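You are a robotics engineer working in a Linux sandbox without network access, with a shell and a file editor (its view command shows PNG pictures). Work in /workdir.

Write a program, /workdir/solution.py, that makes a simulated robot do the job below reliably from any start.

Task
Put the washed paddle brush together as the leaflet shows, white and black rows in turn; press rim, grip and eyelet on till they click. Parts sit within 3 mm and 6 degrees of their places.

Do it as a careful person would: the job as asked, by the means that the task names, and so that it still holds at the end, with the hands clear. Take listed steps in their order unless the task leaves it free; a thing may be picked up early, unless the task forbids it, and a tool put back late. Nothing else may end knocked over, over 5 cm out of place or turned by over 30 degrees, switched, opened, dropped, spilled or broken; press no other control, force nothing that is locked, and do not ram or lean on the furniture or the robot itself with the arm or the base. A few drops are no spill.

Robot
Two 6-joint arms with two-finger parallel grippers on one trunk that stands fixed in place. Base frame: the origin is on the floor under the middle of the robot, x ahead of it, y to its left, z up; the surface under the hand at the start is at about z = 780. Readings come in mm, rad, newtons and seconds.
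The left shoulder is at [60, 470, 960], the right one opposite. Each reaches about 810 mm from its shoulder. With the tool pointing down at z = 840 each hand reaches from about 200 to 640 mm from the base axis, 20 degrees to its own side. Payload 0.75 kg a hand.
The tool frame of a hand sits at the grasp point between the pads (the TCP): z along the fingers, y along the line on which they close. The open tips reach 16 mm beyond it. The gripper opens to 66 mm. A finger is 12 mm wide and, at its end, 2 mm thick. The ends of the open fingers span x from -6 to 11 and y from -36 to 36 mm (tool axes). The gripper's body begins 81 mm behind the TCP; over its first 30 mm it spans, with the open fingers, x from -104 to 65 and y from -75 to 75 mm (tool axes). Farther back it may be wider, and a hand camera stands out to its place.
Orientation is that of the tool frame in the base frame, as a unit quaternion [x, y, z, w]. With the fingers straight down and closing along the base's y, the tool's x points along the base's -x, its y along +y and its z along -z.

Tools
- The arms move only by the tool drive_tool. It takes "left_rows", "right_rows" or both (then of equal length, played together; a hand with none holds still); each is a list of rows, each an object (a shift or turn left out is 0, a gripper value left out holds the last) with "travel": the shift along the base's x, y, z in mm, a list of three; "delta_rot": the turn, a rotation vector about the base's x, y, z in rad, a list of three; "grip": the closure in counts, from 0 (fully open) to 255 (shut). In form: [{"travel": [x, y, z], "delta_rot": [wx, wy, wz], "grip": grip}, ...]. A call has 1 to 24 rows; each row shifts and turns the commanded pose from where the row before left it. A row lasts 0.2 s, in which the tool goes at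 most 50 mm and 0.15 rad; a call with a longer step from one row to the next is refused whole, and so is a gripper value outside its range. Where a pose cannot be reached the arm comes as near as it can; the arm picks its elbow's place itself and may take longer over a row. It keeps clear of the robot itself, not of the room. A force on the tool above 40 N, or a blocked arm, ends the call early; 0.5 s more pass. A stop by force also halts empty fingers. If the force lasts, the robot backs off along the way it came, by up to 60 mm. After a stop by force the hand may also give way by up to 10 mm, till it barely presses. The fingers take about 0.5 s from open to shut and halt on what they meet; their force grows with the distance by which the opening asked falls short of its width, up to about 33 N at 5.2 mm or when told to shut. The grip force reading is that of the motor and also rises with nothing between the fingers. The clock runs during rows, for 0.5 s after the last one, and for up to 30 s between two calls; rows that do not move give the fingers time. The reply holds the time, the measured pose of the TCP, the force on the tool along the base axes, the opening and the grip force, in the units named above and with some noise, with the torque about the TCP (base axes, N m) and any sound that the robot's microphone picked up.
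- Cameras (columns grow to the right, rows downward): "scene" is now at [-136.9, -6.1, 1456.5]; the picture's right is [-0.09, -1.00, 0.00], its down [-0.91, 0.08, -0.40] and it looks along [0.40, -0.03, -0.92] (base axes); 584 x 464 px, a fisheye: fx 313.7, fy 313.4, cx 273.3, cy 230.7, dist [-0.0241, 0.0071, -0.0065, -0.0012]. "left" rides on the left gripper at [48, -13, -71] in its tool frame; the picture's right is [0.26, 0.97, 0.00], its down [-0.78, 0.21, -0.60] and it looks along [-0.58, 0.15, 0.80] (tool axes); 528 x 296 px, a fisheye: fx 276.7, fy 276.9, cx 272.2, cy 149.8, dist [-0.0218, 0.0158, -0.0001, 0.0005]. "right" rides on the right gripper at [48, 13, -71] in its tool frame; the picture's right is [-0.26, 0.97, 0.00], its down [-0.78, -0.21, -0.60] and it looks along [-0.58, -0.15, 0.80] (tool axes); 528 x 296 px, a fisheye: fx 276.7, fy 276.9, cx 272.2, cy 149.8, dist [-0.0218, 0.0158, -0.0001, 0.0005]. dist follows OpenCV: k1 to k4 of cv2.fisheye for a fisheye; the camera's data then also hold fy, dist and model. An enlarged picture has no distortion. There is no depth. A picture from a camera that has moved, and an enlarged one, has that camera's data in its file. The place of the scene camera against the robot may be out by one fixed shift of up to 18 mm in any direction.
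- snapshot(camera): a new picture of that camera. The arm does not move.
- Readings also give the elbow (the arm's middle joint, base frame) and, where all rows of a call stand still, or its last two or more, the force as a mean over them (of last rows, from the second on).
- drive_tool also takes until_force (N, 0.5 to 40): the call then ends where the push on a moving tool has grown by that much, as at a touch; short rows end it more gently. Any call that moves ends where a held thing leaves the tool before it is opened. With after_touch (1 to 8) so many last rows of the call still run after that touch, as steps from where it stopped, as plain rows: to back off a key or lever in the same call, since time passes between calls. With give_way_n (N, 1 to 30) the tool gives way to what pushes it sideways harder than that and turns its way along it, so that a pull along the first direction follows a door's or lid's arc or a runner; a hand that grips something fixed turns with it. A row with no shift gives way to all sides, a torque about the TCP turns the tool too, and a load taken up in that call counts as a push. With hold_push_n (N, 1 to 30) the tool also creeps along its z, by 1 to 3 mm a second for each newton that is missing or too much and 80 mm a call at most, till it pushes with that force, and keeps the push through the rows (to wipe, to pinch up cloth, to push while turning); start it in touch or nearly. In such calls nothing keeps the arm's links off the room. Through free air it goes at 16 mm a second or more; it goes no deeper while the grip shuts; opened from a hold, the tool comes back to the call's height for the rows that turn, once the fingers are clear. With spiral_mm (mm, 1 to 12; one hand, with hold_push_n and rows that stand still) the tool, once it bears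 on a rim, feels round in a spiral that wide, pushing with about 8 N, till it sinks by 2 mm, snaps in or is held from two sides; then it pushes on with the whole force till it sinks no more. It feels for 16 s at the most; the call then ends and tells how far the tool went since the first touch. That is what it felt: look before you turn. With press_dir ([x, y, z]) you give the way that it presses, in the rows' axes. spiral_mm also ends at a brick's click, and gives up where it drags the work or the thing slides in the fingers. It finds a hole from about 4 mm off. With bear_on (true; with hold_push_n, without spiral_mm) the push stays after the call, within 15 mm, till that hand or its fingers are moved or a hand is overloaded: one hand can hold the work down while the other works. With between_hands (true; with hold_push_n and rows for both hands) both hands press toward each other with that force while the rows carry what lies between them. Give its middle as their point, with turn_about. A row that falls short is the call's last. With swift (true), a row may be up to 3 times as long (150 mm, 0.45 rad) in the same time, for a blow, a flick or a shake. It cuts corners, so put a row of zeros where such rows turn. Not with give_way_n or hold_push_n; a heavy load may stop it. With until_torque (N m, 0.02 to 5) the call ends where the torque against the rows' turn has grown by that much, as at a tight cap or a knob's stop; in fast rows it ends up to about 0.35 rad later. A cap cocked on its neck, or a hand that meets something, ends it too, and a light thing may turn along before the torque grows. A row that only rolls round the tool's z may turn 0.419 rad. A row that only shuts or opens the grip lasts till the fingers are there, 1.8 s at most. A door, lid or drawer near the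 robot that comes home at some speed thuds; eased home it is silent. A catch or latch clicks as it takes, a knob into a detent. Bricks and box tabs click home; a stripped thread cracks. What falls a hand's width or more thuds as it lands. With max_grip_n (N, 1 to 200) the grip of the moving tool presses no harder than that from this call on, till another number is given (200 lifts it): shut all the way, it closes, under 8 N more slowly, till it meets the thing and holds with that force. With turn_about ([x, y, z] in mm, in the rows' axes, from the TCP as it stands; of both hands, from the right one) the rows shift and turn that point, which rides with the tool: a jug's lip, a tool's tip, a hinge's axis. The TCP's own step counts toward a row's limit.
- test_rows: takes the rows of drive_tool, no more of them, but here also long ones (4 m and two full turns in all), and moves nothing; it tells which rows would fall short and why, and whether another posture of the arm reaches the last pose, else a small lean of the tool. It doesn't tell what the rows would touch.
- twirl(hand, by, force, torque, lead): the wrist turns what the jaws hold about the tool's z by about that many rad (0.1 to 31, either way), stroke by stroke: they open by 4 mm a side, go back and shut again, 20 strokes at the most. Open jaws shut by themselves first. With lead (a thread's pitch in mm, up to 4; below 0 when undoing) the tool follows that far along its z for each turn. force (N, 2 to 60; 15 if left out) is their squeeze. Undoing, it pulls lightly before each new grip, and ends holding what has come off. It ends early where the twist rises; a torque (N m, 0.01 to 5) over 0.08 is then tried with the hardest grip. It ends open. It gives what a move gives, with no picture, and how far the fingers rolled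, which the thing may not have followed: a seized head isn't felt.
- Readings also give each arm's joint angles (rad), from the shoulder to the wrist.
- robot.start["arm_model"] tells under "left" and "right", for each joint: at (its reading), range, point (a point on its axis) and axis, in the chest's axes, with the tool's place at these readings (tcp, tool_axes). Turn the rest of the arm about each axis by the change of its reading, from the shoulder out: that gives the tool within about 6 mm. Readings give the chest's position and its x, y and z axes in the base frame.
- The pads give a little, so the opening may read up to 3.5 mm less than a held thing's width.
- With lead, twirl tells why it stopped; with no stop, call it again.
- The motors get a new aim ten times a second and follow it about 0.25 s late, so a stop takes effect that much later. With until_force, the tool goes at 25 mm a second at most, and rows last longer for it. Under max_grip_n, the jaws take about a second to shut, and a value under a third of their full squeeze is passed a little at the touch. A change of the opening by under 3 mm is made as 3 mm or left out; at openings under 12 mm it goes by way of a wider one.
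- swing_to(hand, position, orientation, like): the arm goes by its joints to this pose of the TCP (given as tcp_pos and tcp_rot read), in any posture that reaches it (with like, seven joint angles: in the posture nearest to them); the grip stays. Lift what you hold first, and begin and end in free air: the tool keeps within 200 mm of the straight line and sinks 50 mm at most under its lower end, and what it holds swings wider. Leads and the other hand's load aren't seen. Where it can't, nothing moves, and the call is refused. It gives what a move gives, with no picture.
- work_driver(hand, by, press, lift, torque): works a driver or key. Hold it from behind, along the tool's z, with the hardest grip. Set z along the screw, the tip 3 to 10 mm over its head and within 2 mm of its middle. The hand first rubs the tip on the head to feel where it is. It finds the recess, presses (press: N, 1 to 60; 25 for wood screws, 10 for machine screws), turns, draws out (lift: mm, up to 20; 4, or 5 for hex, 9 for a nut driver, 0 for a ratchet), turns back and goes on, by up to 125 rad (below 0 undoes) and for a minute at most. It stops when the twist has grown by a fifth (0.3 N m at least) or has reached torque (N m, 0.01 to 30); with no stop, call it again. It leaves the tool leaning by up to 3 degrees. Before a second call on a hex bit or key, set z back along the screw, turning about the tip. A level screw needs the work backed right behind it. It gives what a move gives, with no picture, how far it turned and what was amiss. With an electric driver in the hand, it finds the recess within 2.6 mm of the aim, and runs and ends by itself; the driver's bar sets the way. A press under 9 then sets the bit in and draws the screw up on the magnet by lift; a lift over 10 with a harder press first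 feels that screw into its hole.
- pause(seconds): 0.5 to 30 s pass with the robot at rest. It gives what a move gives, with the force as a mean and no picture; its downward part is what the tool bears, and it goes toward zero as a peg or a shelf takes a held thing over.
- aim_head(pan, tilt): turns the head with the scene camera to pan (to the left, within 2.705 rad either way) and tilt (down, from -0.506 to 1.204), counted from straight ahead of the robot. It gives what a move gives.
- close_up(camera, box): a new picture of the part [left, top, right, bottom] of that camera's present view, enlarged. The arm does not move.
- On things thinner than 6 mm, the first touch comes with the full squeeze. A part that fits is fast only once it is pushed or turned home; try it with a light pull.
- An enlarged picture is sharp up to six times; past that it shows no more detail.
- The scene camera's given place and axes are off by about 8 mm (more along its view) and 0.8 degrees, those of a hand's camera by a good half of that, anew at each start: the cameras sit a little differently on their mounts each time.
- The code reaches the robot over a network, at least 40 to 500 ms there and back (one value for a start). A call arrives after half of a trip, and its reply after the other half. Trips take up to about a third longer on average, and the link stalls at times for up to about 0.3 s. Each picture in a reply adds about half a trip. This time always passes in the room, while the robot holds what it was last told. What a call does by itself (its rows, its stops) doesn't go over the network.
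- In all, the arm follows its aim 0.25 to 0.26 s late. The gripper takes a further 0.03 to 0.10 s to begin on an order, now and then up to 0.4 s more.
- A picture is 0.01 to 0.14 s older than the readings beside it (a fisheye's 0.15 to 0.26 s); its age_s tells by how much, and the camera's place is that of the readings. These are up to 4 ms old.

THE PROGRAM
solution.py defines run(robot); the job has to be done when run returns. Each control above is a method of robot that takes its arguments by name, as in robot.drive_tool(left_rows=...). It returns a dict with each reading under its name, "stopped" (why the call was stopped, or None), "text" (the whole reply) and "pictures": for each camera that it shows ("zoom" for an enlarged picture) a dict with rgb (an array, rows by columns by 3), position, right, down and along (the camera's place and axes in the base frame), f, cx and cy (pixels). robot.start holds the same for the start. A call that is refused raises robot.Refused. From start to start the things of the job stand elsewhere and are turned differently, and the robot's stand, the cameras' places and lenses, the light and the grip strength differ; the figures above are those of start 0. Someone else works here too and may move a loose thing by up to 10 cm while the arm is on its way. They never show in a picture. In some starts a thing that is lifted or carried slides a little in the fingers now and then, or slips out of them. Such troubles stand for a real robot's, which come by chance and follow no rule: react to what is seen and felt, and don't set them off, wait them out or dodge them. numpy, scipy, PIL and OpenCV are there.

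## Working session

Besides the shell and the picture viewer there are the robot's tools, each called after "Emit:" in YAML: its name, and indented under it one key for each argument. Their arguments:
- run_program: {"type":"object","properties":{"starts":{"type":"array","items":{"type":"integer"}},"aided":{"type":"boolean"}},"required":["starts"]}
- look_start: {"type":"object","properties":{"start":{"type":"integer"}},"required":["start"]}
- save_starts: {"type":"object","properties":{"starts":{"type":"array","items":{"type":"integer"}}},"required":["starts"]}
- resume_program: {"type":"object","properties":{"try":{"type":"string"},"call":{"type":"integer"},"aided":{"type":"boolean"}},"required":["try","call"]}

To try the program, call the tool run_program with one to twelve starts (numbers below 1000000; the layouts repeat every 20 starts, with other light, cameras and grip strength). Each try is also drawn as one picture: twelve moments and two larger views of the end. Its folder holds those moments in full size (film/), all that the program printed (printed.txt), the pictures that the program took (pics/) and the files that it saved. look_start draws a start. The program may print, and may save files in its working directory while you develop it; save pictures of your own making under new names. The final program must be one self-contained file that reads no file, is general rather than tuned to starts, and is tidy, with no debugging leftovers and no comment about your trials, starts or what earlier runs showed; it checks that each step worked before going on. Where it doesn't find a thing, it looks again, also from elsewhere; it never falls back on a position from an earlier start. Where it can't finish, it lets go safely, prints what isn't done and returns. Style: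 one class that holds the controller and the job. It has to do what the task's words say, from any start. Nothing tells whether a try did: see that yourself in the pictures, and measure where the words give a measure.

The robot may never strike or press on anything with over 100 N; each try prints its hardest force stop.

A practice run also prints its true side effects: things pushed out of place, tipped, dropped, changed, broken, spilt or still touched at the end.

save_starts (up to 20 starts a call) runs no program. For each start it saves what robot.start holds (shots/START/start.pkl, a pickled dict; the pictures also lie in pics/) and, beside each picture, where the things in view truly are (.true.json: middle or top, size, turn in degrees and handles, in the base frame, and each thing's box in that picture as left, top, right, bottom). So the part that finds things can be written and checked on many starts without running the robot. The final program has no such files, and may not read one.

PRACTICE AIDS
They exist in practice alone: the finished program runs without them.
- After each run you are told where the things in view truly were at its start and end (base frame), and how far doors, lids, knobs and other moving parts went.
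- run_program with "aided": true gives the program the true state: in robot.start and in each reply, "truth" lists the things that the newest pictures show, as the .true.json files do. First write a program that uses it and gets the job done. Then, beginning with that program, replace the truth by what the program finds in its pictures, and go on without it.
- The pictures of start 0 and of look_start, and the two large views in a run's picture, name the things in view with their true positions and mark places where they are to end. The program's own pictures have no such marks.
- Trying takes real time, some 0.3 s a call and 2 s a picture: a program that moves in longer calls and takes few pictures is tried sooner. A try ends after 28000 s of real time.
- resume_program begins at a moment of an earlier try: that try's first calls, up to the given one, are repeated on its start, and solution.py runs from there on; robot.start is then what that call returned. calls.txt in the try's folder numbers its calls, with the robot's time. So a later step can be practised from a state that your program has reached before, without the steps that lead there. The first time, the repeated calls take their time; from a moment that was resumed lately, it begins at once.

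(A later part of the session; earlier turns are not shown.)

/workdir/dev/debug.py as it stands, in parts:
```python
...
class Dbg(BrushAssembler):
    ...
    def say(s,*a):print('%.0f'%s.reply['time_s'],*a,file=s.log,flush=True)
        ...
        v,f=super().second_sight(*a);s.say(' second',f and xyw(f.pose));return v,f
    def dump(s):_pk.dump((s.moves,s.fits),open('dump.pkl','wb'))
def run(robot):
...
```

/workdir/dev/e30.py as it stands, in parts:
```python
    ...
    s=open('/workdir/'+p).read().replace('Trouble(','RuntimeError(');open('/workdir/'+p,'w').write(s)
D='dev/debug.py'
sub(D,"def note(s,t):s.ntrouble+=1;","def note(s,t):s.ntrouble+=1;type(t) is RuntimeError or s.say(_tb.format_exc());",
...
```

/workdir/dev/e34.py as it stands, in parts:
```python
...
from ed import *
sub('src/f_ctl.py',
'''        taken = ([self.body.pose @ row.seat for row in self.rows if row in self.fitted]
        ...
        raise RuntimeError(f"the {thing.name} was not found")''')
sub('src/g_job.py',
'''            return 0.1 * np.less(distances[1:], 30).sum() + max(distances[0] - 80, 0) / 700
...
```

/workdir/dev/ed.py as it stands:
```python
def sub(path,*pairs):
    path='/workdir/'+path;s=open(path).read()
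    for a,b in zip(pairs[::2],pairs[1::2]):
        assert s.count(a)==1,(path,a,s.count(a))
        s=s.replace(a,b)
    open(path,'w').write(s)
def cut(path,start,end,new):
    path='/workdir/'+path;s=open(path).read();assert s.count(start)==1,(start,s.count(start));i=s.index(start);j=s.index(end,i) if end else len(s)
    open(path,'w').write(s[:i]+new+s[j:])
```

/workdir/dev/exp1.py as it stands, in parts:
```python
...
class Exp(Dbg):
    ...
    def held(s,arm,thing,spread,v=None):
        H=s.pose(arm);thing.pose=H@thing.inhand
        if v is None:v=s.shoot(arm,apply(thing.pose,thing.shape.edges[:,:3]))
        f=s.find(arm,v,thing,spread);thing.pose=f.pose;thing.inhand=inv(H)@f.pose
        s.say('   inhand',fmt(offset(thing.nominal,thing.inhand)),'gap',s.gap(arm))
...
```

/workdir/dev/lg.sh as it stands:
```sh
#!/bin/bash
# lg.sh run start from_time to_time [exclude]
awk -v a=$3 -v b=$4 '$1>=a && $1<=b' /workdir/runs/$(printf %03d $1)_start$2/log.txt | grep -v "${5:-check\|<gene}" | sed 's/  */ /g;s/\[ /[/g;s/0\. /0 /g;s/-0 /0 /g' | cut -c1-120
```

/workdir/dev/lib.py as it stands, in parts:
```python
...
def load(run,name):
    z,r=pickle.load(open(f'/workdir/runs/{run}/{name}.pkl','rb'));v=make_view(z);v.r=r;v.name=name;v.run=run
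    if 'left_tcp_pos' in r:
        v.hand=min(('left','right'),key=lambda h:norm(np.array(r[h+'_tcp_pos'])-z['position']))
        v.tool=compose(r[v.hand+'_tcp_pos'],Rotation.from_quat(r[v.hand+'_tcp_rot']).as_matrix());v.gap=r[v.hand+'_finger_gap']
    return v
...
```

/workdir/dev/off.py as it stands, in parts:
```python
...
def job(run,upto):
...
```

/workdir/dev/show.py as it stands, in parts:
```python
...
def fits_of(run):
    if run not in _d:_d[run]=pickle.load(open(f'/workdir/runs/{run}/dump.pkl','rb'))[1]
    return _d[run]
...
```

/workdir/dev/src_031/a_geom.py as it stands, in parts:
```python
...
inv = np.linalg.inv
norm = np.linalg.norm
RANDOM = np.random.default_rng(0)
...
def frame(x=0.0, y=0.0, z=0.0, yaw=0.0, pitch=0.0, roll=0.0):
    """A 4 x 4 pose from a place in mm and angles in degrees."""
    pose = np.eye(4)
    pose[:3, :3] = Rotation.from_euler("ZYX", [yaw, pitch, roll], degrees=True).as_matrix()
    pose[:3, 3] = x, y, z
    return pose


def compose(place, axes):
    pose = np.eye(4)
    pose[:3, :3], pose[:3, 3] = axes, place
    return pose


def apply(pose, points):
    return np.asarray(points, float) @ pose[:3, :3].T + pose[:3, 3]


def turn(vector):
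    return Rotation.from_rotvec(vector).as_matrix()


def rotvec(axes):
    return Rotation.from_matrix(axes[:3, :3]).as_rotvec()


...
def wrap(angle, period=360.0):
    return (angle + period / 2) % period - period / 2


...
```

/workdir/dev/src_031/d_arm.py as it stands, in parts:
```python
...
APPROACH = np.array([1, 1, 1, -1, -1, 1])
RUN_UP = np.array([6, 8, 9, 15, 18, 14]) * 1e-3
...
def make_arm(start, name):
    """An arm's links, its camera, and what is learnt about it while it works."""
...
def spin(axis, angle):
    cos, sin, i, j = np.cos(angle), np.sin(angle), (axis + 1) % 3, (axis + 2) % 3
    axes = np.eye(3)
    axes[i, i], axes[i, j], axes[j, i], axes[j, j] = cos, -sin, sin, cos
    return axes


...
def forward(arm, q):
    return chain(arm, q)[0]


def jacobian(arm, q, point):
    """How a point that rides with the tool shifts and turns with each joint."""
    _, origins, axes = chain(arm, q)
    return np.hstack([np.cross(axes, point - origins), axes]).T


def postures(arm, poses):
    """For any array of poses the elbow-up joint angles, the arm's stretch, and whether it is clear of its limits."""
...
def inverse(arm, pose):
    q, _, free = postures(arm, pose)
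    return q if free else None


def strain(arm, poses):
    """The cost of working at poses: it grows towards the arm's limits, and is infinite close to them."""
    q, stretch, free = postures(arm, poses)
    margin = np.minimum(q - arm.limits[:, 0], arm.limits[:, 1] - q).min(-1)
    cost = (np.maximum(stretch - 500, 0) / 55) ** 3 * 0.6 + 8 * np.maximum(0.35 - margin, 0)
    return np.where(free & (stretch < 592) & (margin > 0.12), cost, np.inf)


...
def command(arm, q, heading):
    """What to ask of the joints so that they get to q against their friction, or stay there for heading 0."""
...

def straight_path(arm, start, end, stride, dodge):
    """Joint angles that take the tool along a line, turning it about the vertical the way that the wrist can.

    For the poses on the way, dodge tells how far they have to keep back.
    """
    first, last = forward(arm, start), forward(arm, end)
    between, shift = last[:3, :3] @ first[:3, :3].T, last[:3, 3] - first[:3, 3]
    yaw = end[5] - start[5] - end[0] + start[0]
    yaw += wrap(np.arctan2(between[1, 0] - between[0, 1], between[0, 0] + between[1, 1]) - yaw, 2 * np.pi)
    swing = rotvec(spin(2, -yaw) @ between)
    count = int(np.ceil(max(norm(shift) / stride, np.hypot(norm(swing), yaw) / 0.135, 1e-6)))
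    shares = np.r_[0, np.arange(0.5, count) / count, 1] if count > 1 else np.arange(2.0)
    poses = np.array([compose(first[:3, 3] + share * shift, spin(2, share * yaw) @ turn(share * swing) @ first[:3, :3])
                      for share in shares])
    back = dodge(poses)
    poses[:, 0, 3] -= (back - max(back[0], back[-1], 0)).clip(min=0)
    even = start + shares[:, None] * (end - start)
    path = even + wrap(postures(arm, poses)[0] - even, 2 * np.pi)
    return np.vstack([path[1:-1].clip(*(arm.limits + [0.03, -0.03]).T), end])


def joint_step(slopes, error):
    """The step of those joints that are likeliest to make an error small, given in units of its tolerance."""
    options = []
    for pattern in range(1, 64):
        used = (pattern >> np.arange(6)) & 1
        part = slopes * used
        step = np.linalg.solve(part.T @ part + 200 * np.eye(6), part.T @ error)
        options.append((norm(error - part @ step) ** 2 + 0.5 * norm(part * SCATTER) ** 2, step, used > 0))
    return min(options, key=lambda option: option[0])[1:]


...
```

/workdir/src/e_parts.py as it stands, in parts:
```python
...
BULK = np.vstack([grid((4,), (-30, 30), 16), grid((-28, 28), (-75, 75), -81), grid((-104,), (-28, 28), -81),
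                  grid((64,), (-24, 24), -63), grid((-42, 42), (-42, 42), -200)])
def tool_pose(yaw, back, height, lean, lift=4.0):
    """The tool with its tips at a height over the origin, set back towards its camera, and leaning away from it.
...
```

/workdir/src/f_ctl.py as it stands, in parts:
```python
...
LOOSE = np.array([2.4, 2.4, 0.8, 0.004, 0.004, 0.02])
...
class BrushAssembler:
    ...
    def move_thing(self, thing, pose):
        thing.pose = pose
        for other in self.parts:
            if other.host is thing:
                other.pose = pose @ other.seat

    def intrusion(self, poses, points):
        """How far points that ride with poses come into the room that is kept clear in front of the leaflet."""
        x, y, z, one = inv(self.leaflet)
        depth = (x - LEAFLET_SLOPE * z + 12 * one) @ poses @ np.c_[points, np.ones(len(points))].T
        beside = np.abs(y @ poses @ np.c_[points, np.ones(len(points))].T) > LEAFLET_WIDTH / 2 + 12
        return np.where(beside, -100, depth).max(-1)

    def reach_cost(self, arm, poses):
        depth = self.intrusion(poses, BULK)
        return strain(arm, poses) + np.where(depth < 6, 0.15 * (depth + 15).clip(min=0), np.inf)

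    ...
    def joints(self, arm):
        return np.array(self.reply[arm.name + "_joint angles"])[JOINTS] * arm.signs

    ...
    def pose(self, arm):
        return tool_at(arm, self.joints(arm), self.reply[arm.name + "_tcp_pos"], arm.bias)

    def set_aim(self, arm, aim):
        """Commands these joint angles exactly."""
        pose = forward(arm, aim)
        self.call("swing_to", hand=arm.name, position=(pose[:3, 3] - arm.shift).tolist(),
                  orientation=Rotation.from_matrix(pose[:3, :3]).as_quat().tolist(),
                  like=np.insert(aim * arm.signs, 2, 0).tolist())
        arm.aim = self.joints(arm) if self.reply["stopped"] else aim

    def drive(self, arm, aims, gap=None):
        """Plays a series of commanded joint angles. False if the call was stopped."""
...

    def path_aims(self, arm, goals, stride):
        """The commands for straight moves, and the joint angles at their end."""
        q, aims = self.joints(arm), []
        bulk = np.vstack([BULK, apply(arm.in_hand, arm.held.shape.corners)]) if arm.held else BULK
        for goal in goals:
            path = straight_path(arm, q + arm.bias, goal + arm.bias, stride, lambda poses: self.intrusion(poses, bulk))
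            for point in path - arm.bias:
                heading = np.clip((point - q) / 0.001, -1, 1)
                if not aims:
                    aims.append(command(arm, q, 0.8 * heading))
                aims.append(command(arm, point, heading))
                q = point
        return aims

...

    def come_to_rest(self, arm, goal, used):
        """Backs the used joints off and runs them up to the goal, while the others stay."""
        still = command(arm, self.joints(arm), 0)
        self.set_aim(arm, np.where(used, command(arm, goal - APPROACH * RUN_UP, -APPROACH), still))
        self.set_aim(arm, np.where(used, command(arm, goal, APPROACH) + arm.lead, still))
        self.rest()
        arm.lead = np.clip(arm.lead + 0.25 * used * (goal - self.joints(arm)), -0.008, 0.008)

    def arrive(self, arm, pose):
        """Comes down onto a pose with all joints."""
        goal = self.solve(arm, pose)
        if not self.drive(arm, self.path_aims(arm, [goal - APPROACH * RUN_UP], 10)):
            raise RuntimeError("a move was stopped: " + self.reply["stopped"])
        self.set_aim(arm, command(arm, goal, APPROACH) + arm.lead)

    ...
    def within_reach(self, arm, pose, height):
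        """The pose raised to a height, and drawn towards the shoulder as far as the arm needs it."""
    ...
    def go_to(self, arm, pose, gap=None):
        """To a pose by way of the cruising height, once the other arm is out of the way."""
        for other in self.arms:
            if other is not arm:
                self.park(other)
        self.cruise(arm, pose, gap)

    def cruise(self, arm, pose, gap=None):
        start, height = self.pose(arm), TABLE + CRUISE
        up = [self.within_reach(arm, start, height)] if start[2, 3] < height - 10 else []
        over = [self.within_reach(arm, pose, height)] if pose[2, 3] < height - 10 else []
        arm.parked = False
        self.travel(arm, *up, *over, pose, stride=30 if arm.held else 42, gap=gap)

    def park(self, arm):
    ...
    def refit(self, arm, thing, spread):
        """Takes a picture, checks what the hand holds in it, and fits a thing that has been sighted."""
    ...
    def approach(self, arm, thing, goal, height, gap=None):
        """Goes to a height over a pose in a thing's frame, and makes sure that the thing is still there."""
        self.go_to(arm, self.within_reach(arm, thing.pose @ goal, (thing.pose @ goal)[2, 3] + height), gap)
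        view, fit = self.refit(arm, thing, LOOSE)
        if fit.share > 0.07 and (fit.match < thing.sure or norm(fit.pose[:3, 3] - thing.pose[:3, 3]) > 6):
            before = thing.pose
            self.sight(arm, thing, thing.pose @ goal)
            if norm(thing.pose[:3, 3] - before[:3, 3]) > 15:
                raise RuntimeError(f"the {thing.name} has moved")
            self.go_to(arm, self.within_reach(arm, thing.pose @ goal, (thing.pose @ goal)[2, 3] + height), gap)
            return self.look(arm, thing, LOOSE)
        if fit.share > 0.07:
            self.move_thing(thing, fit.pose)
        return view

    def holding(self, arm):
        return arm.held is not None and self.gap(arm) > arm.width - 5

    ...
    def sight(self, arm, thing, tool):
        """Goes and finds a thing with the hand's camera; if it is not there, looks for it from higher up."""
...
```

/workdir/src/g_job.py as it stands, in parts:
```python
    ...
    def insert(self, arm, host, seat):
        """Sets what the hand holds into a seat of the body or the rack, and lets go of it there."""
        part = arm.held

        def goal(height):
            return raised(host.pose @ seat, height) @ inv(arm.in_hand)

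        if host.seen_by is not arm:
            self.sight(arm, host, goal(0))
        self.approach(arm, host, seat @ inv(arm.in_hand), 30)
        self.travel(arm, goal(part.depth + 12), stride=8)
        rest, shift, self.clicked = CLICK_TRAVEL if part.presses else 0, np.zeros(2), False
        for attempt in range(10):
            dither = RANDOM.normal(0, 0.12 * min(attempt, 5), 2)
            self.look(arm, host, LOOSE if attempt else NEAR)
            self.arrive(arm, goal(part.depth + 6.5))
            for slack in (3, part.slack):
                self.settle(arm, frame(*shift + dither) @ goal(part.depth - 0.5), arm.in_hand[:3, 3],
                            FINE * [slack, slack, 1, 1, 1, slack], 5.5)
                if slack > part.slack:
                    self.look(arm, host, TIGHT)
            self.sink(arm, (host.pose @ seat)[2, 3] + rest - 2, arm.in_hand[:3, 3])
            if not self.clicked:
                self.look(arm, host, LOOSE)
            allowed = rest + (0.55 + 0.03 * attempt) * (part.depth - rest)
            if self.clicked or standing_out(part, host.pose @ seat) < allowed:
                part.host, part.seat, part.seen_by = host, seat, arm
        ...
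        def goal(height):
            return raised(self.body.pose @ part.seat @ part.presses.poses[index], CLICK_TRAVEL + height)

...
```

View /workdir/v/a.png

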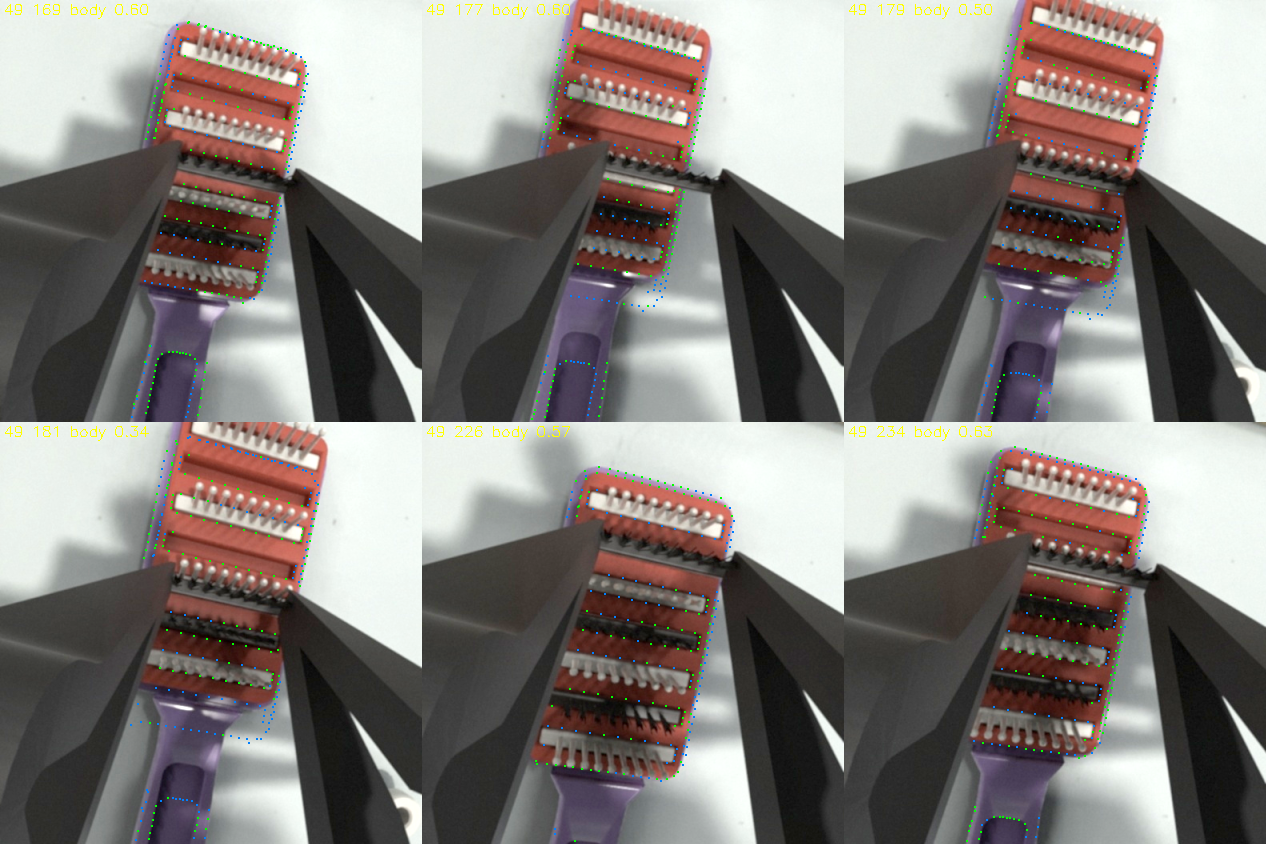

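```bash
cd /workdir; cat > /tmp/q.py <<'E'
import sys;sys.path.insert(0,'/workdir/dev')
from off import *
np.set_printoptions(suppress=True,precision=2,linewidth=150)
for f in fits_of('032_start49'):
    if f['name']=='body' and 830<f['time']<1330 and f['who']=='refit':print(f['n'],int(f['time']),f['q'],f['tcp'],'%.2f'%f['share'])
st=pickle.load(open('/workdir/shots/9/start.pkl','rb'));a=make_arm(st,'left');print(a.limits.T,a.upper,a.fore,a.hand)
import glob
Q=[];Z=[]
for r in sorted(glob.glob('/workdir/runs/032_*')):
    F=fits_of(r.split('/')[-1]);Q+=[f['q'] for f in F]
Q=np.array(Q);print(np.percentile(Q[:,4],[0,1,5,25,50]),np.percentile(abs(Q[:,3]),[50,75,95,99,100]))
E
python3 /tmp/q.py; grep -A14 "999 Trace" runs/032_start49/log.txt | grep -E "line|Refused" | cut -c1-150
```

```text
226 838 [0.87 0.99 0.83 0.45 0.97 2.18] [420.8, -70.9, 825.5] 0.31
234 865 [0.87 0.98 0.87 0.46 0.95 2.15] [418.3, -67.0, 821.9] 0.37
236 869 [0.87 1.03 0.79 0.46 0.96 2.17] [423.2, -76.0, 815.9] 0.30
238 876 [0.87 1.04 0.79 0.45 0.95 2.17] [426.2, -76.3, 812.5] 0.29
269 981 [ 0.94  1.03  0.77 -0.13  2.19 -0.14] [330.4, 133.5, 864.8] 0.00
271 993 [ 0.98  0.83  1.03 -0.23  2.   -0.35] [326.2, 143.7, 884.7] 0.00
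286 1091 [ 0.99  0.68  1.56 -3.08  0.11  3.02] [410.3, -65.5, 862.7] 0.36
288 1102 [ 0.88  1.06  0.56 -2.45  1.46  3.  ] [550.4, 71.4, 1191.3] 0.00
377 1273 [0.85 0.98 0.93 0.71 0.82 1.95] [419.5, -87.5, 826.6] 0.28
385 1287 [0.86 1.   0.9  0.69 0.83 1.99] [420.4, -89.3, 823.1] 0.28
387 1289 [0.85 1.02 0.88 0.73 0.82 1.93] [424.5, -91.4, 817.2] 0.29
389 1309 [0.85 1.02 0.92 0.78 0.79 1.89] [421.8, -92.0, 812.3] 0.27
391 1313 [0.85 1.02 0.93 0.78 0.78 1.89] [420.9, -92.0, 808.8] 0.27
393 1316 [0.85 1.01 0.93 0.76 0.8  1.91] [419.1, -90.3, 815.0] 0.28
[[-3.05 -1.82  0.03 -3.05 -1.83 -3.05]
 [ 3.05  1.22  3.11  3.05  2.2   3.05]] 305.82223594761706 300.0464963968085 199.72468550482168
[0.11 0.36 0.54 0.87 1.  ] [0.17 0.36 0.81 1.21 3.08]
  File "solution.py", line 2033, in persist
  File "solution.py", line 2064, in <lambda>
  File "solution.py", line 1995, in fit_part
  File "solution.py", line 2124, in insert
  File "solution.py", line 1832, in insert
```

```bash
cd /workdir; cat > /tmp/q.py <<'E'
import sys;sys.path.insert(0,'/workdir/dev')
from off import *
np.set_printoptions(suppress=True,precision=2,linewidth=150)
F={f['n']:f for f in fits_of('032_start49')}
b=job('032_start49',977);a=b.arms[0];row=b.rows[6]
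for n,g in ((267,9),(284,39)):
    f=F[n];a.bias=f['bias'];q=f['q'];print(n,f['name'],f['time'],q,f['tcp'])
    b.body.pose=frame(431,-66,779,-91)
    for seat in row.seats:
        G=b.body.pose@seat@row.grasps.poses[g];print(postures(a,G),strain(a,G))
        if not np.isfinite(strain(a,G)):continue
        over=b.within_reach(a,G,858);print(over[:3,3],G[:3,3])
        p=straight_path(a,q+a.bias,inverse(a,over),30,lambda p:np.zeros(len(p)));print(p)
E
python3 /tmp/q.py; sed -n 676,692p runs/032_start49/calls.txt
```

```text
267 row 6 977.0 [ 1.01  0.86  1.09 -0.31  2.   -0.37] [321.4, 158.5, 868.6]
(array([0.83, 0.97, 1.04, 0.86, 0.7 , 1.82]), np.float64(552.1726543756673), np.True_) 1.299430974459852
[430.79 -77.93 858.  ] [430.79 -77.93 810.38]
[[ 0.99  0.89  1.02 -0.23  1.97 -0.3 ]
 [ 0.97  0.96  0.88 -0.15  2.05 -0.21]
 [ 0.94  1.04  0.73 -0.08  2.14 -0.1 ]
 [ 0.91  1.13  0.55  0.01  2.17  0.02]
 [ 0.88  1.18  0.45  0.11  2.17  0.16]
 [ 0.86  1.18  0.45  0.2   2.17  0.29]
 [ 0.83  1.18  0.45  0.29  2.17  0.43]
 [ 0.81  1.18  0.45  0.38  2.17  0.56]
 [ 0.79  1.18  0.45  0.46  2.15  0.68]
 [ 0.77  1.18  0.45  0.53  2.1   0.8 ]
 [ 0.76  1.18  0.45  0.59  2.04  0.91]
 [ 0.74  1.18  0.45  0.64  1.97  1.02]
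 [ 0.73  1.18  0.45  0.69  1.89  1.12]
 [ 0.72  1.18  0.45  0.72  1.81  1.22]
 [ 0.72  1.18  0.45  0.75  1.73  1.32]
 [ 0.72  1.13  0.56  0.77  1.6   1.38]
 [ 0.73  1.06  0.69  0.79  1.46  1.43]
 [ 0.73  1.01  0.79  0.81  1.32  1.49]
 [ 0.75  0.97  0.87  0.82  1.19  1.56]
 [ 0.76  0.94  0.94  0.83  1.07  1.64]
 [ 0.79  0.91  0.99  0.83  0.94  1.74]
 [ 0.81  0.89  1.02  0.81  0.82  1.85]
 [ 0.83  0.89  1.03  0.79  0.76  1.92]]
(array([ 1.1 ,  1.26,  0.45, -0.4 ,  2.12, -0.58]), np.float64(806.2220874292591), np.False_) inf
284 row 6 1083.5 [ 1.01  0.84  1.12 -0.31  2.    2.77] [319.3, 162.7, 872.8]
(array([ 0.83,  0.98,  1.02,  0.84,  0.7 , -1.3 ]), np.float64(555.030536825643), np.True_) 1.44126678801551
[430.72 -81.91 858.  ] [430.72 -81.91 813.04]
[[ 1.02  0.85  1.11 -0.29  1.91  2.75]
 [ 1.06  0.85  1.09 -0.36  1.89  2.65]
 [ 1.09  0.86  1.09 -0.43  1.85  2.56]
 [ 1.12  0.85  1.1  -0.49  1.81  2.47]
 [ 1.14  0.84  1.12 -0.55  1.75  2.38]
 [ 1.16  0.82  1.15 -0.61  1.68  2.3 ]
 [ 1.18  0.8   1.19 -0.66  1.6   2.23]
 [ 1.2   0.78  1.23 -0.71  1.51  2.16]
 [ 1.21  0.76  1.28 -0.76  1.42  2.09]
 [ 1.21  0.73  1.34 -0.8   1.32  2.02]
 [ 1.21  0.7   1.39 -0.85  1.22  1.96]
 [ 1.21  0.68  1.44 -0.89  1.11  1.9 ]
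 [ 1.2   0.65  1.48 -0.94  1.    1.83]
 [ 1.19  0.63  1.53 -0.98  0.89  1.76]
 [ 1.16  0.61  1.56 -1.02  0.77  1.69]
 [ 1.14  0.6   1.58 -1.04  0.65  1.6 ]
 [ 1.11  0.59  1.6  -1.04  0.53  1.49]
 [ 1.08  0.59  1.6  -1.    0.41  1.33]
 [ 1.04  0.6   1.59 -0.87  0.3   1.08]
 [ 1.    0.62  1.56 -0.53  0.22  0.63]
 [ 0.97  0.64  1.51  0.05  0.21 -0.06]
 [ 0.93  0.68  1.44  0.5   0.28 -0.61]
 [ 0.9   0.72  1.36  0.69  0.39 -0.91]
 [ 0.87  0.78  1.24  0.76  0.53 -1.07]
 [ 0.84  0.86  1.1   0.78  0.68 -1.17]
 [ 0.83  0.9   1.01  0.78  0.76 -1.2 ]]
(array([ 1.09,  1.25,  0.45, -0.4 ,  2.12,  2.56]), np.float64(802.6918977231531), np.False_) inf
676 974.2 s drive_tool
677 975.7 s drive_tool
678 977.0 s pause
679 977.1 s close_up
680 979.1 s drive_tool
681 980.1 s drive_tool
682 981.4 s pause
683 981.6 s close_up
684 985.9 s drive_tool
685 991.4 s drive_tool
686 992.5 s drive_tool
687 993.8 s pause
688 994.0 s close_up
689 998.3 s drive_tool
690 999.2 s drive_tool
691 1000.2 s drive_tool
692 1005.1 s drive_tool
```

```bash
cd /workdir; cp -r src dev/src_032; cat > dev/e35.py <<'E'
import sys
sys.path.insert(0,'dev')
from ed import *
cut('src/d_arm.py','def straight_path','def joint_step','''def straight_path(arm, start, end, stride, clear):
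    """Joint angles that take the tool along a line, turning it about the vertical the way that the wrist can.

    For the poses on the way, clear gives the shifts that keep them off the things in the room.
    """
    first, last = forward(arm, start), forward(arm, end)
    between, shift = last[:3, :3] @ first[:3, :3].T, last[:3, 3] - first[:3, 3]
    yaw = end[5] - start[5] - end[0] + start[0]
    yaw += wrap(np.arctan2(between[1, 0] - between[0, 1], between[0, 0] + between[1, 1]) - yaw, 2 * np.pi)
    swing = rotvec(spin(2, -yaw) @ between)
    count = int(np.ceil(max(norm(shift) / stride, np.hypot(norm(swing), yaw) / 0.135, 1e-6)))
    shares = np.r_[0, np.arange(0.5, count) / count, 1] if count > 1 else np.arange(2.0)
    poses = np.array([compose(first[:3, 3] + share * shift, spin(2, share * yaw) @ turn(share * swing) @ first[:3, :3])
                      for share in shares])
    poses[:, 0, 3] += clear(poses)[:, 0]
    even, (q, _, free) = start + shares[:, None] * (end - start), postures(arm, poses)
    path = np.vstack([start, (even + wrap(q - even, 2 * np.pi))[1:-1], end])
    smooth = free[1:-1].all() and np.abs(np.diff(path[:, 3])).max() < 0.25
    return (path if smooth else bent_path(arm, even, clear))[1:]


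def bent_path(arm, path, clear):
    """Where the wrist cannot follow a line, the joints go in even steps, and the big ones keep the hand clear."""
    for _ in range(5):
        poses = np.array([forward(arm, q) for q in path])
        for q, pose, shift in zip(path, poses, clear(poses)):
            slopes = jacobian(arm, q, pose[:3, 3])[:3, :3]
            q[:3] += np.linalg.solve(slopes.T @ slopes + 900 * np.eye(3), slopes.T @ shift)
    return path


''')
cut('src/f_ctl.py','    def path_aims','    def come_to_rest','''    def follow(self, arm, goal, stride, gap=None):
        """A straight move through free air to these joint angles."""
        bulk = np.vstack([BULK, apply(arm.in_hand, arm.held.shape.corners)]) if arm.held else BULK

        def clear(poses):
            depth, low = self.intrusion(poses, bulk), (poses[:, 2, :3] @ bulk.T + poses[:, 2, 3:]).min(1)
            back, up = depth - max(depth[0], depth[-1], 0), np.linspace(low[0], low[-1], len(low)) - low
            return np.c_[-back.clip(min=0), np.zeros(len(low)), up.clip(min=0)]

        q = self.joints(arm)
        path = straight_path(arm, q + arm.bias, goal + arm.bias, stride, clear) - arm.bias
        headings = np.clip(np.diff(path, axis=0, prepend=[q]) / 0.001, -1, 1)
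        aims = [command(arm, *step) for step in [(q, 0.8 * headings[0]), *zip(path, headings)]]
        if not self.drive(arm, aims, gap):
            raise RuntimeError("a move was stopped: " + self.reply["stopped"])
        if np.abs(self.joints(arm) - goal).max() > 0.2:
            self.set_aim(arm, command(arm, self.joints(arm), 0))
            raise RuntimeError("the arm did not follow a move")

    def solve(self, arm, pose):
        q = inverse(arm, pose)
        if q is None:
            raise RuntimeError("a pose is out of reach")
        return q - arm.bias

    def travel(self, arm, pose, stride, gap=None):
        self.follow(arm, self.solve(arm, pose), stride, gap)

''')
sub('src/f_ctl.py','''        if not self.drive(arm, self.path_aims(arm, [goal - APPROACH * RUN_UP], 10)):
            raise RuntimeError("a move was stopped: " + self.reply["stopped"])
''','''        self.follow(arm, goal - APPROACH * RUN_UP, 10)
''','''        self.travel(arm, *up, *over, pose, stride=30 if arm.held else 42, gap=gap)
''','''        for corner in (*up, *over, pose):
            self.travel(arm, corner, stride=30 if arm.held else 42, gap=gap)
''')
cut('src/f_ctl.py','''        self.go_to(arm, self.within_reach(arm, thing.pose @ goal, (thing.pose @ goal)[2, 3] + height), gap)
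        view, fit''','    def holding','''        for again in (False, True):
            self.go_to(arm, self.within_reach(arm, thing.pose @ goal, (thing.pose @ goal)[2, 3] + height), gap)
            view, fit = self.refit(arm, thing, LOOSE)
            if fit.share < 0.07:
                return view
            if fit.match > thing.sure - 0.2 * again and norm(fit.pose[:3, 3] - thing.pose[:3, 3]) < 6:
                self.move_thing(thing, fit.pose)
                return view
            before = thing.pose
            self.sight(arm, thing, thing.pose @ goal)
            if norm(thing.pose[:3, 3] - before[:3, 3]) > 15:
                break
        raise RuntimeError(f"the {thing.name} has moved")

''')
sub('src/g_job.py','self.approach(arm, host, seat @ inv(arm.in_hand), 30)','self.approach(arm, host, seat @ inv(arm.in_hand), 30 + 12 * (part in (*self.rows, self.rim)))')
E
python3 dev/e35.py; cat > /tmp/q.py <<'E'
import sys;sys.path.insert(0,'/workdir/dev')
from off import *
np.set_printoptions(suppress=True,precision=2,linewidth=150)
F={f['n']:f for f in fits_of('032_start49')}
b=job('032_start49',977);a=b.arms[0];row=b.rows[6]
def test(a,q,goal,show=False):
    got=[]
    b.joints=lambda arm:q if not got else goal
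    b.drive=lambda arm,aims,gap:(got.append(np.array(aims)),True)[1]
    b.follow(a,goal,30);P=np.array([forward(a,x) for x in got[0]])
    low=(P[:,2,:3]@BULK.T+P[:,2,3:]).min(1)
    if show:print(np.c_[got[0],P[:,:3,3],low][::3])
    return got[0],low,b.intrusion(P,BULK)
for n,g in ((267,9),(284,39)):
    f=F[n];q=f['q'];b.body.pose=frame(431,-66,779,-91)
    G=b.body.pose@row.seats[0]@row.grasps.poses[g];test(a,q,inverse(a,b.within_reach(a,G,858)),True)
R=np.random.default_rng(0);old=bent_path;cnt=[]
def spy(*k):cnt.append(1);return old(*k)
b.follow.__globals__['bent_path']=spy
for top in (25,35,45):
  res=[]
  while len(res)<300:
    P=[frame(R.uniform(230,560),R.uniform(-200,450),780)@tool_pose(R.uniform(0,360),0,62,R.uniform(-5,top)) for _ in range(2)]
    if not np.isfinite(b.reach_cost(a,np.array(P))).all():continue
    cnt.clear();aims,low,dep=test(a,inverse(a,P[0]),inverse(a,P[1]))
    ok=postures(a,np.array([forward(a,x) for x in aims]))[2][1:-1].all()
    res.append((len(cnt),ok,low.min()-min(low[0],low[-1]),low.max()-max(low[0],low[-1]),dep.max()-max(dep[0],dep[-1],0),np.abs(np.diff(aims,axis=0)).max()))
  res=np.array(res,float);print(top,res[:,0].mean(),res[:,1].mean(),[ (res[res[:,0]==k].min(0)[2:],res[res[:,0]==k].max(0)[2:]) for k in (0,1) if (res[:,0]==k).any()])
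E
python3 /tmp/q.py
```

```text
[[  1.01   0.82   1.09  -0.3    1.99  -0.37 324.46 154.41 883.28 862.17]
 [  0.98   0.79   1.1   -0.18   1.85  -0.11 324.9  132.62 870.95 857.08]
 [  0.96   0.73   1.12  -0.03   1.68   0.21 325.9  100.36 875.19 858.71]
 [  0.94   0.71   1.13   0.12   1.51   0.52 331.1   62.22 876.6  861.92]
 [  0.91   0.73   1.11   0.27   1.34   0.83 341.43  23.05 869.16 850.71]
 [  0.89   0.76   1.1    0.42   1.18   1.14 358.68 -14.24 868.66 848.31]
 [  0.86   0.81   1.07   0.57   1.01   1.46 384.41 -47.26 867.77 849.18]
 [  0.84   0.87   1.03   0.72   0.84   1.77 417.41 -71.83 862.67 850.  ]]
[[  1.     0.81   1.12  -0.3    1.99   2.77 321.72 160.29 885.56 871.43]
 [  0.99   0.72   1.14  -0.19   1.87   2.37 322.23 140.92 895.04 872.34]
 [  0.97   0.67   1.16  -0.06   1.72   1.89 322.59 113.31 898.34 872.22]
 [  0.94   0.68   1.15   0.06   1.57   1.42 326.97  78.98 885.07 862.63]
 [  0.92   0.71   1.13   0.19   1.42   0.94 334.49  43.39 872.7  857.84]
 [  0.9    0.72   1.12   0.32   1.28   0.46 346.66   8.25 879.34 856.13]
 [  0.88   0.74   1.1    0.45   1.13  -0.01 364.79 -24.85 883.1  855.55]
 [  0.86   0.79   1.06   0.58   0.98  -0.49 389.37 -53.92 880.78 854.91]
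 [  0.84   0.86   1.02   0.71   0.83  -0.97 419.43 -76.17 873.   854.41]]
25 0.0 1.0 [(array([ -11.53,    0.  , -240.42,    0.05]), array([ 0.  , 16.11,  3.54,  0.29]))]
35 0.0 1.0 [(array([ -10.88,    0.  , -170.31,    0.06]), array([ 0.  , 13.32, 15.39,  0.45]))]
45 0.0 1.0 [(array([ -16.56,    0.  , -162.24,    0.05]), array([ 0.  , 13.02,  8.98,  0.44]))]
```

```bash
cd /workdir; sed -i "s/b.follow.__globals__/straight_path.__globals__/; s/,True)$/)/" /tmp/q.py; python3 /tmp/q.py
```

```text
25 0.01 1.0 [(array([ -11.53,    0.  , -240.42,    0.05]), array([ 0.  , 16.11,  3.54,  0.29])), (array([ -1.28,   0.  , -47.62,   0.11]), array([  0.  ,   1.48, -13.92,   0.12]))]
35 0.016666666666666666 1.0 [(array([ -10.88,    0.  , -170.31,    0.06]), array([ 0.  , 13.32, 15.39,  0.45])), (array([  -2.69,    0.07, -100.  ,    0.1 ]), array([  0.  ,   3.41, -28.8 ,   0.15]))]
45 0.03333333333333333 1.0 [(array([ -13.67,    0.  , -160.88,    0.05]), array([ 0.  , 13.02,  8.98,  0.44])), (array([ -16.56,    0.45, -162.24,    0.08]), array([ 0.  ,  4.65, -0.88,  0.16]))]
```

```bash
cd /workdir; for s in 40 41 43 55 56 58; do f=runs/032_start$s/log.txt; echo "== $s picks $(grep -c PICK $f) puts $(grep -c PUT $f) contacts $(grep -c contact $f) early $(grep -c early $f) resights $(grep -c best_ $f)"; grep " contact" $f | awk '{o=$(NF); printf "%s ",o}'; echo; grep -E " press |snap" $f | sed 's/  */ /g' | awk '{printf "%s ", ($2=="press")?$3:"*"$3}'; echo; grep -E "seat .* False" $f; done; grep -E "PICK|PUT|SPOT" runs/032_start41/log.txt | cut -c1-90 | grep -v row
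```

```text
== 40 picks 13 puts 2 contacts 18 early 7 resights 106
4.9 3.3 1.9 2.2 3.0 3.3 1.8 0.6 0.7 0.8 0.8 5.4 0.0 -0.0 0.7 0.9 1.8 2.5 
14 *press 20 14 *press 20 *press 14 
== 41 picks 16 puts 5 contacts 11 early 0 resights 86
0.8 1.2 1.5 0.7 1.3 1.0 1.3 0.6 4.1 1.1 2.7 
14 *press 20 14 20 *press 26 *press 14 
== 43 picks 12 puts 1 contacts 11 early 0 resights 99
1.2 0.4 0.3 0.9 0.3 0.3 0.5 0.0 1.4 2.4 2.9 
14 *press 20 14 *press 20 *press 14 
== 55 picks 12 puts 1 contacts 14 early 3 resights 62
1.8 2.6 1.8 1.0 -0.0 0.5 0.7 0.8 0.5 0.8 1.2 1.0 2.1 1.9 
14 *press 20 14 *press 20 *press 14 
== 56 picks 13 puts 2 contacts 19 early 8 resights 68
1.5 0.3 0.1 0.0 -0.2 0.6 -0.1 -0.1 15.1 7.7 6.7 7.0 7.5 7.4 7.3 2.3 4.8 1.4 2.1 
14 *press 20 14 *press 20 *press 14 
== 58 picks 16 puts 5 contacts 11 early 0 resights 108
0.4 1.0 0.2 1.5 0.4 0.6 0.1 1.4 3.0 2.2 2.2 
14 *press 20 14 *press 20 *press 14 
169 SPOT None 8s
211 PICK right cushion (428 -239 780 y1 t0) grasp 14 lean -5 stretch 476 call 86
316 SPOT (540 456 780 y60 t0) 5s
316 PICK right body (536 -204 780 y-90 t0) grasp 27 lean 25 stretch 533 call 159
351 PUT body (508 -88 780 y-90 t0)
384 PICK left body (507 -86 779 y-89 t0) grasp 77 lean 25 stretch 569 call 191
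420 PUT body (540 456 780 y60 t0)
1074 PICK right rim (498 -378 788 y86 t0) grasp 17 lean 25 stretch 458 call 628
1105 PUT rim (508 -88 780 y105 t0)
1135 PICK left rim (507 -85 780 y106 t0) grasp 31 lean -35 stretch 587 call 660
1313 PICK right grip (601 -125 780 y140 t0) grasp 6 lean 15 stretch 633 call 781
1354 PUT grip (380 -88 780 y105 t0)
1385 PICK left grip (374 -92 780 y106 t0) grasp 7 lean 25 stretch 562 call 821
1517 PICK right eyelet (433 -110 780 y-0 t0) grasp 65 lean 5 stretch 513 call 903
1554 PUT eyelet (380 -72 780 y0 t0)
1588 PICK left eyelet (378 -69 780 y0 t0) grasp 57 lean 25 stretch 555 call 941
```

```bash
cd /workdir; grep -E "PICK|held|INSERT|contact|early|sunk insert|seat " runs/032_start56/log.txt | grep -v " fit " | sed -n '/PICK.*row 6/,/PICK.*rim/p' | sed 's/  */ /g;s/\[ /[/g' | cut -c1-110; echo;  grep -E "PICK|held|INSERT|contact|early|seat " runs/032_start40/log.txt | grep -v " fit " | sed -n '/PICK.*cushion/,/PICK.*row/p' | sed 's/  */ /g;s/\[ /[/g' | cut -c1-110; grep -h " contact" -B3 runs/032_start56/log.txt | grep -E "fit|contact" | sed -n '25,48p' | awk '{print $1,$3,$5,$6,$7,$8}' | tr '\n' ';'
```

```text
620 PICK left row 6 (313 206 791 y178 t0) grasp 14 lean -5 stretch 359 call 489
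641 held 32.9 [0. -2. 0.3 -1.3 0.1 0. ]
641 INSERT row 6 (396 74 780 y30 t0) stretch 504 call 508
673 sunk insert [1.7 -0.2 0.2 -0.3 -0.1 0.2] 5.2
674 contact [0.6 0.6 -0.2 -1.4 -0.1 -0.1] out -0.1 
680 seat row 6 True [0.2 0.7 -0. 1.6 0.2 -0.1] out 0.1 
694 PICK right rim (380 -194 788 y89 t0) grasp 7 lean 25 stretch 481 call 547

238 PICK right cushion (619 -58 785 y91 t7) grasp 21 lean -35 stretch 593 call 117
277 held 47.8 [0. 1.4 0.3 2.7 -1.2 1.4]
277 INSERT cushion (395 4 780 y-91 t0) stretch 424 call 146
329 contact [-0.5 -4.5 3. -3. -0.9 -0.7] out 4.9 
329 early -1.9
387 contact [0.7 0.6 2. -0.1 -1.7 -0.1] out 3.3 
387 early -2.3
418 contact [-1.6 1.6 1.3 0.4 -0.6 0.4] out 1.9 
418 early -2.3
436 contact [-0.9 1.2 1.3 0.5 -0.8 0. ] out 2.2 
436 early -2.5
460 contact [-0. 0.9 1.8 0.2 -1.4 0.4] out 3.0 
460 early -2.3
506 contact [1. 1.2 1.9 0.1 -1.7 0.4] out 3.3 
506 early -2.5
524 contact [-0.7 -0.8 1.1 -0.1 -0.7 -0.1] out 1.8 
531 seat cushion True [0.6 -0.3 0.3 0.1 -1. -0. ] out 1.1 
544 PICK left row 1 (436 383 791 y166 t0) grasp 5 lean 5 stretch 395 call 393
674 194 row 6 0.66 0.57;674 195 body 0.68 0.21 0.7;674 [ 0.6 -0.2 -1.4 -0.1;780 217 rim 0.84 0.65 0.9;780 218 body 0.56 0.31 0.4;780 [-3.7 14.6 -0.6 0.3 1.1];820 223 rim 0.82 0.64 0.9;820 224 body 0.59 0.16 -0.6;820 [-0.5 7.1 -0.1 0.8 0.4];872 229 rim 0.83 0.65 0.9;872 230 body 0.62 0.15 -0.1;872 [ -0.4 6.2 0.1 0.6;924 235 rim 0.84 0.64 0.9;924 236 body 0.63 0.16 -0.3;924 [-1. 6.2 1.2 0.4 0.5];954 241 rim 0.84 0.64 0.9;954 242 body 0.65 0.16 -0.4;954 [-1.1 6.8 0.1 0.9 0.3];973 247 rim 0.81 0.65 0.9;973 248 body 0.65 0.16 -0.0;973 [-0. 6.8 0.9 0.2 0.7];1003 253 rim 0.85 0.65 0.9;1003 254 body 0.66 0.16 -0.1;1003 [ -1. 7.2 0.1 0.1;
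```

```bash
cd /workdir; dev/lg.sh 32 56 725 1075 xxx | grep -v "fit rim" | cut -c1-100 | head -64; python3 dev/show.py 3 0.8 32_56 216 218 224 230 236 248 
```

```text
733 settle 2 [-0.2 -1. -3.4 -0.6 0.2 -0.2]
733 fit 216 refit body 0.60 0.21 0.3 [0.2 -0.2 0 0 0 0 ] z779.9 
777 settle 16 [-0.8 -2.1 -9.2 -1.3 0.4 -0.1]
779 sunk insert [-3.8 -1.6 14.4 -0.5 1.3 0.7] 14.2
780 fit 218 refit body 0.56 0.31 0.4 [0.1 -1.5 0 0 0 -0.4] z779.9 
780 contact [-3.7 -3.2 14.6 -0.6 0.3 1.1] out 15.1 
780 early 7.0
783 fit 220 refit body 0.63 0.31 0.6 [0.2 0.1 0.4 0 0 -0.3] z780.3 
792 settle 2 [-1.1 -1.6 -4.9 -0.4 0 0 ]
792 fit 222 refit body 0.63 0.21 0.1 [-0.2 0 -0.3 0 0 0 ] z780.0 
818 settle 9 [-0.5 -1. -4.3 -0.7 0.2 -0.2]
819 sunk insert [-0.4 0.6 7.1 -0.3 0.8 0.5] 10.5
820 fit 224 refit body 0.59 0.16 -0.6 [0.1 -0.9 0.1 0 0 0.3] z780.1 
820 contact [-0.5 -0.2 7.1 -0.1 0.8 0.4] out 7.7 
820 early -0.6
824 fit 226 refit body 0.57 0.30 0.5 [-0.3 -1.5 0.2 0 0 -1. ] z780.3 
830 settle 1 [-0.2 -1.8 -5. -0.6 -0.1 0 ]
830 fit 228 refit body 0.48 0.24 -0.1 [-0.1 0.1 -0.3 0 0 0 ] z780.0 
869 settle 14 [-0.6 -0.8 -5.5 -0.1 -0.6 0.1]
870 sunk insert [0.1 0.7 7.4 -0.1 -0.2 0.2] 7.3
872 fit 230 refit body 0.62 0.15 -0.1 [1. -1. 0.2 0 0 -0.1] z780.2 
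872 contact [1.6 -0.4 6.2 0.1 0.6 0.6] out 6.7 
872 early -1.4
876 fit 232 refit body 0.60 0.30 0.7 [-1.2 -0.8 -0.1 0 0 -0.6] z780.1 
893 settle 5 [-0.8 -1.5 -5.1 0.1 0.9 0.4]
893 fit 234 refit body 0.53 0.22 0.4 [0.1 0.1 -0.1 0 0 0 ] z779.9 
921 settle 10 [-0.7 -1.3 -4.8 0.8 0.3 -0.1]
923 sunk insert [-0.9 0 6.6 1.2 0.2 0.5] 11.5
924 fit 236 refit body 0.63 0.16 -0.3 [0.1 -0.9 0.4 0 0 0 ] z780.3 
924 contact [-1. -1. 6.2 1.2 0.4 0.5] out 7.0 
924 early -1.6
928 fit 238 refit body 0.64 0.29 0.7 [-0.1 -0.8 -0.3 0 0 -0.6] z780.0 
937 settle 2 [-0.8 -1. -4.8 -0.6 0.5 0.3]
937 fit 240 refit body 0.53 0.21 -0.1 [-0.3 -0.1 0 0 0 0 ] z780.0 
951 settle 5 [-0.5 -1.4 -5.3 -0.9 0.6 -0.1]
953 sunk insert [-1.2 -0.1 7.2 0 1. 0.5] 8.9
954 fit 242 refit body 0.65 0.16 -0.4 [0.2 -0.5 0.4 0 0 0.2] z780.4 
954 contact [-1.1 -0.7 6.8 0.1 0.9 0.3] out 7.5 
954 early -1.0
958 fit 244 refit body 0.61 0.34 0.7 [0 -1.5 -0.4 0 0 -0.7] z780.0 
962 settle 0 [-0.4 -1.2 -5.3 0.1 0 0.2]
962 fit 246 refit body 0.62 0.22 0.5 [-0.1 0.3 0 0 0 0 ] z780.0 
970 settle 3 [-0.7 -1.1 -4.2 0.2 0.2 0 ]
972 sunk insert [0 0.7 6.9 0.6 0.3 0.5] 7.2
973 fit 248 refit body 0.65 0.16 -0.0 [0 -1. 0.1 0 0 -0.2] z780.1 
973 contact [0 -0.2 6.8 0.9 0.2 0.7] out 7.4 
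973 early -0.8
977 fit 250 refit body 0.71 0.27 0.8 [-0.6 -1.2 0.1 0 0 -0.8] z780.2 
983 settle 1 [-0.4 -0.8 -4.5 0 -0.3 0 ]
983 fit 252 refit body 0.64 0.21 0.4 [-0.1 0.1 -0.3 0 0 0 ] z780.0 
1000 settle 6 [-0.5 -1.2 -4.5 -0.4 -0.2 0.2]
1002 sunk insert [0.7 0.4 7.4 0.1 0.1 0.3] 7.9
1003 fit 254 refit body 0.66 0.16 -0.1 [-0.3 -1.3 0.2 0 0 0.2] z780.2 
1003 contact [0.3 -1. 7.2 0.1 0.1 0.1] out 7.3 
1003 early 0.1
1006 fit 256 refit body 0.63 0.31 0.7 [-0.3 -0.8 0.1 0 0 -0.6] z780.3 
1012 settle 1 [-0.8 -2. -5.9 -0.7 0.2 0 ]
1012 fit 258 refit body 0.63 0.31 0.5 [0 -0.4 -0.3 0 0 -0.2] z780.0 
1024 settle 4 [-0.4 -1.3 -4.9 -0.7 -0.1 -0.1]
1025 sunk insert [0.8 1.6 2.3 0 -0.1 0.1] 5.6
1026 fit 260 refit body 0.68 0.12 1.0 [-0.7 -0.5 0.1 0 0 0.1] z780.1 
1026 contact [0 1.2 2.2 0.1 -0.2 0.2] out 2.3 
1032 fit 261 refit body 0.73 0.19 1.0 [0.1 -0.4 -0.1 0 0 -0.2] z780.0 
1032 fit 262 is_se rim 0.83 0.76 0.9 [0.2 0.6 2.1 -0.2 0.8 0.3] z789.0 
```

View /workdir/v/a.png

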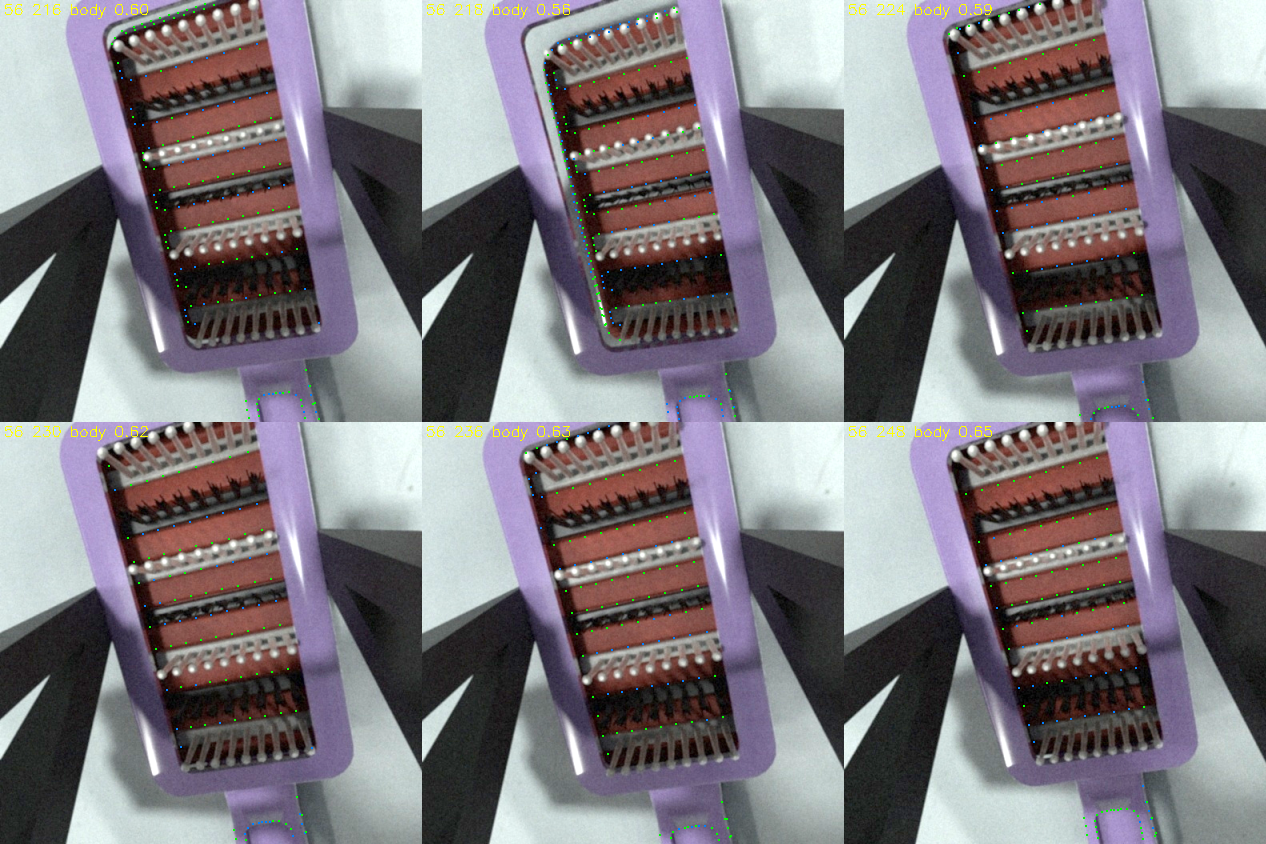

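```bash
cd /workdir; python3 - <<'E'
import sys
sys.path.insert(0,'dev')
from ed import *
sub('src/g_job.py','''            dither = RANDOM.normal(0, 0.12 * min(attempt, 5), 2)
''','''            # The rim may nudge the pins while it is lined up among them, so by turns it hovers above them.
            hover = 11 if part is self.rim and attempt % 2 else 5.5
            dither = RANDOM.normal(0, 0.12 * min(attempt, 5), 2)
''','self.arrive(arm, goal(part.depth + 6.5))','self.arrive(arm, goal(part.depth + hover + 1))',
'FINE * [slack, slack, 1, 1, 1, slack], 5.5)','FINE * [slack, slack, 1, 1, 1, slack], hover)')
sub('dev/debug.py',"    def dump(s)","""    def follow(s,arm,goal,*a):
        super().follow(arm,goal,*a);d=np.abs(s.joints(arm)-goal).max()
        if d>.06:s.say(' lag %.2f'%d)
    def dump(s)""")
E
awk 'length>120{print FILENAME": "FNR": "length}' src/*.py; ./build.sh dev/debug.py
```

```text
(no output)
```

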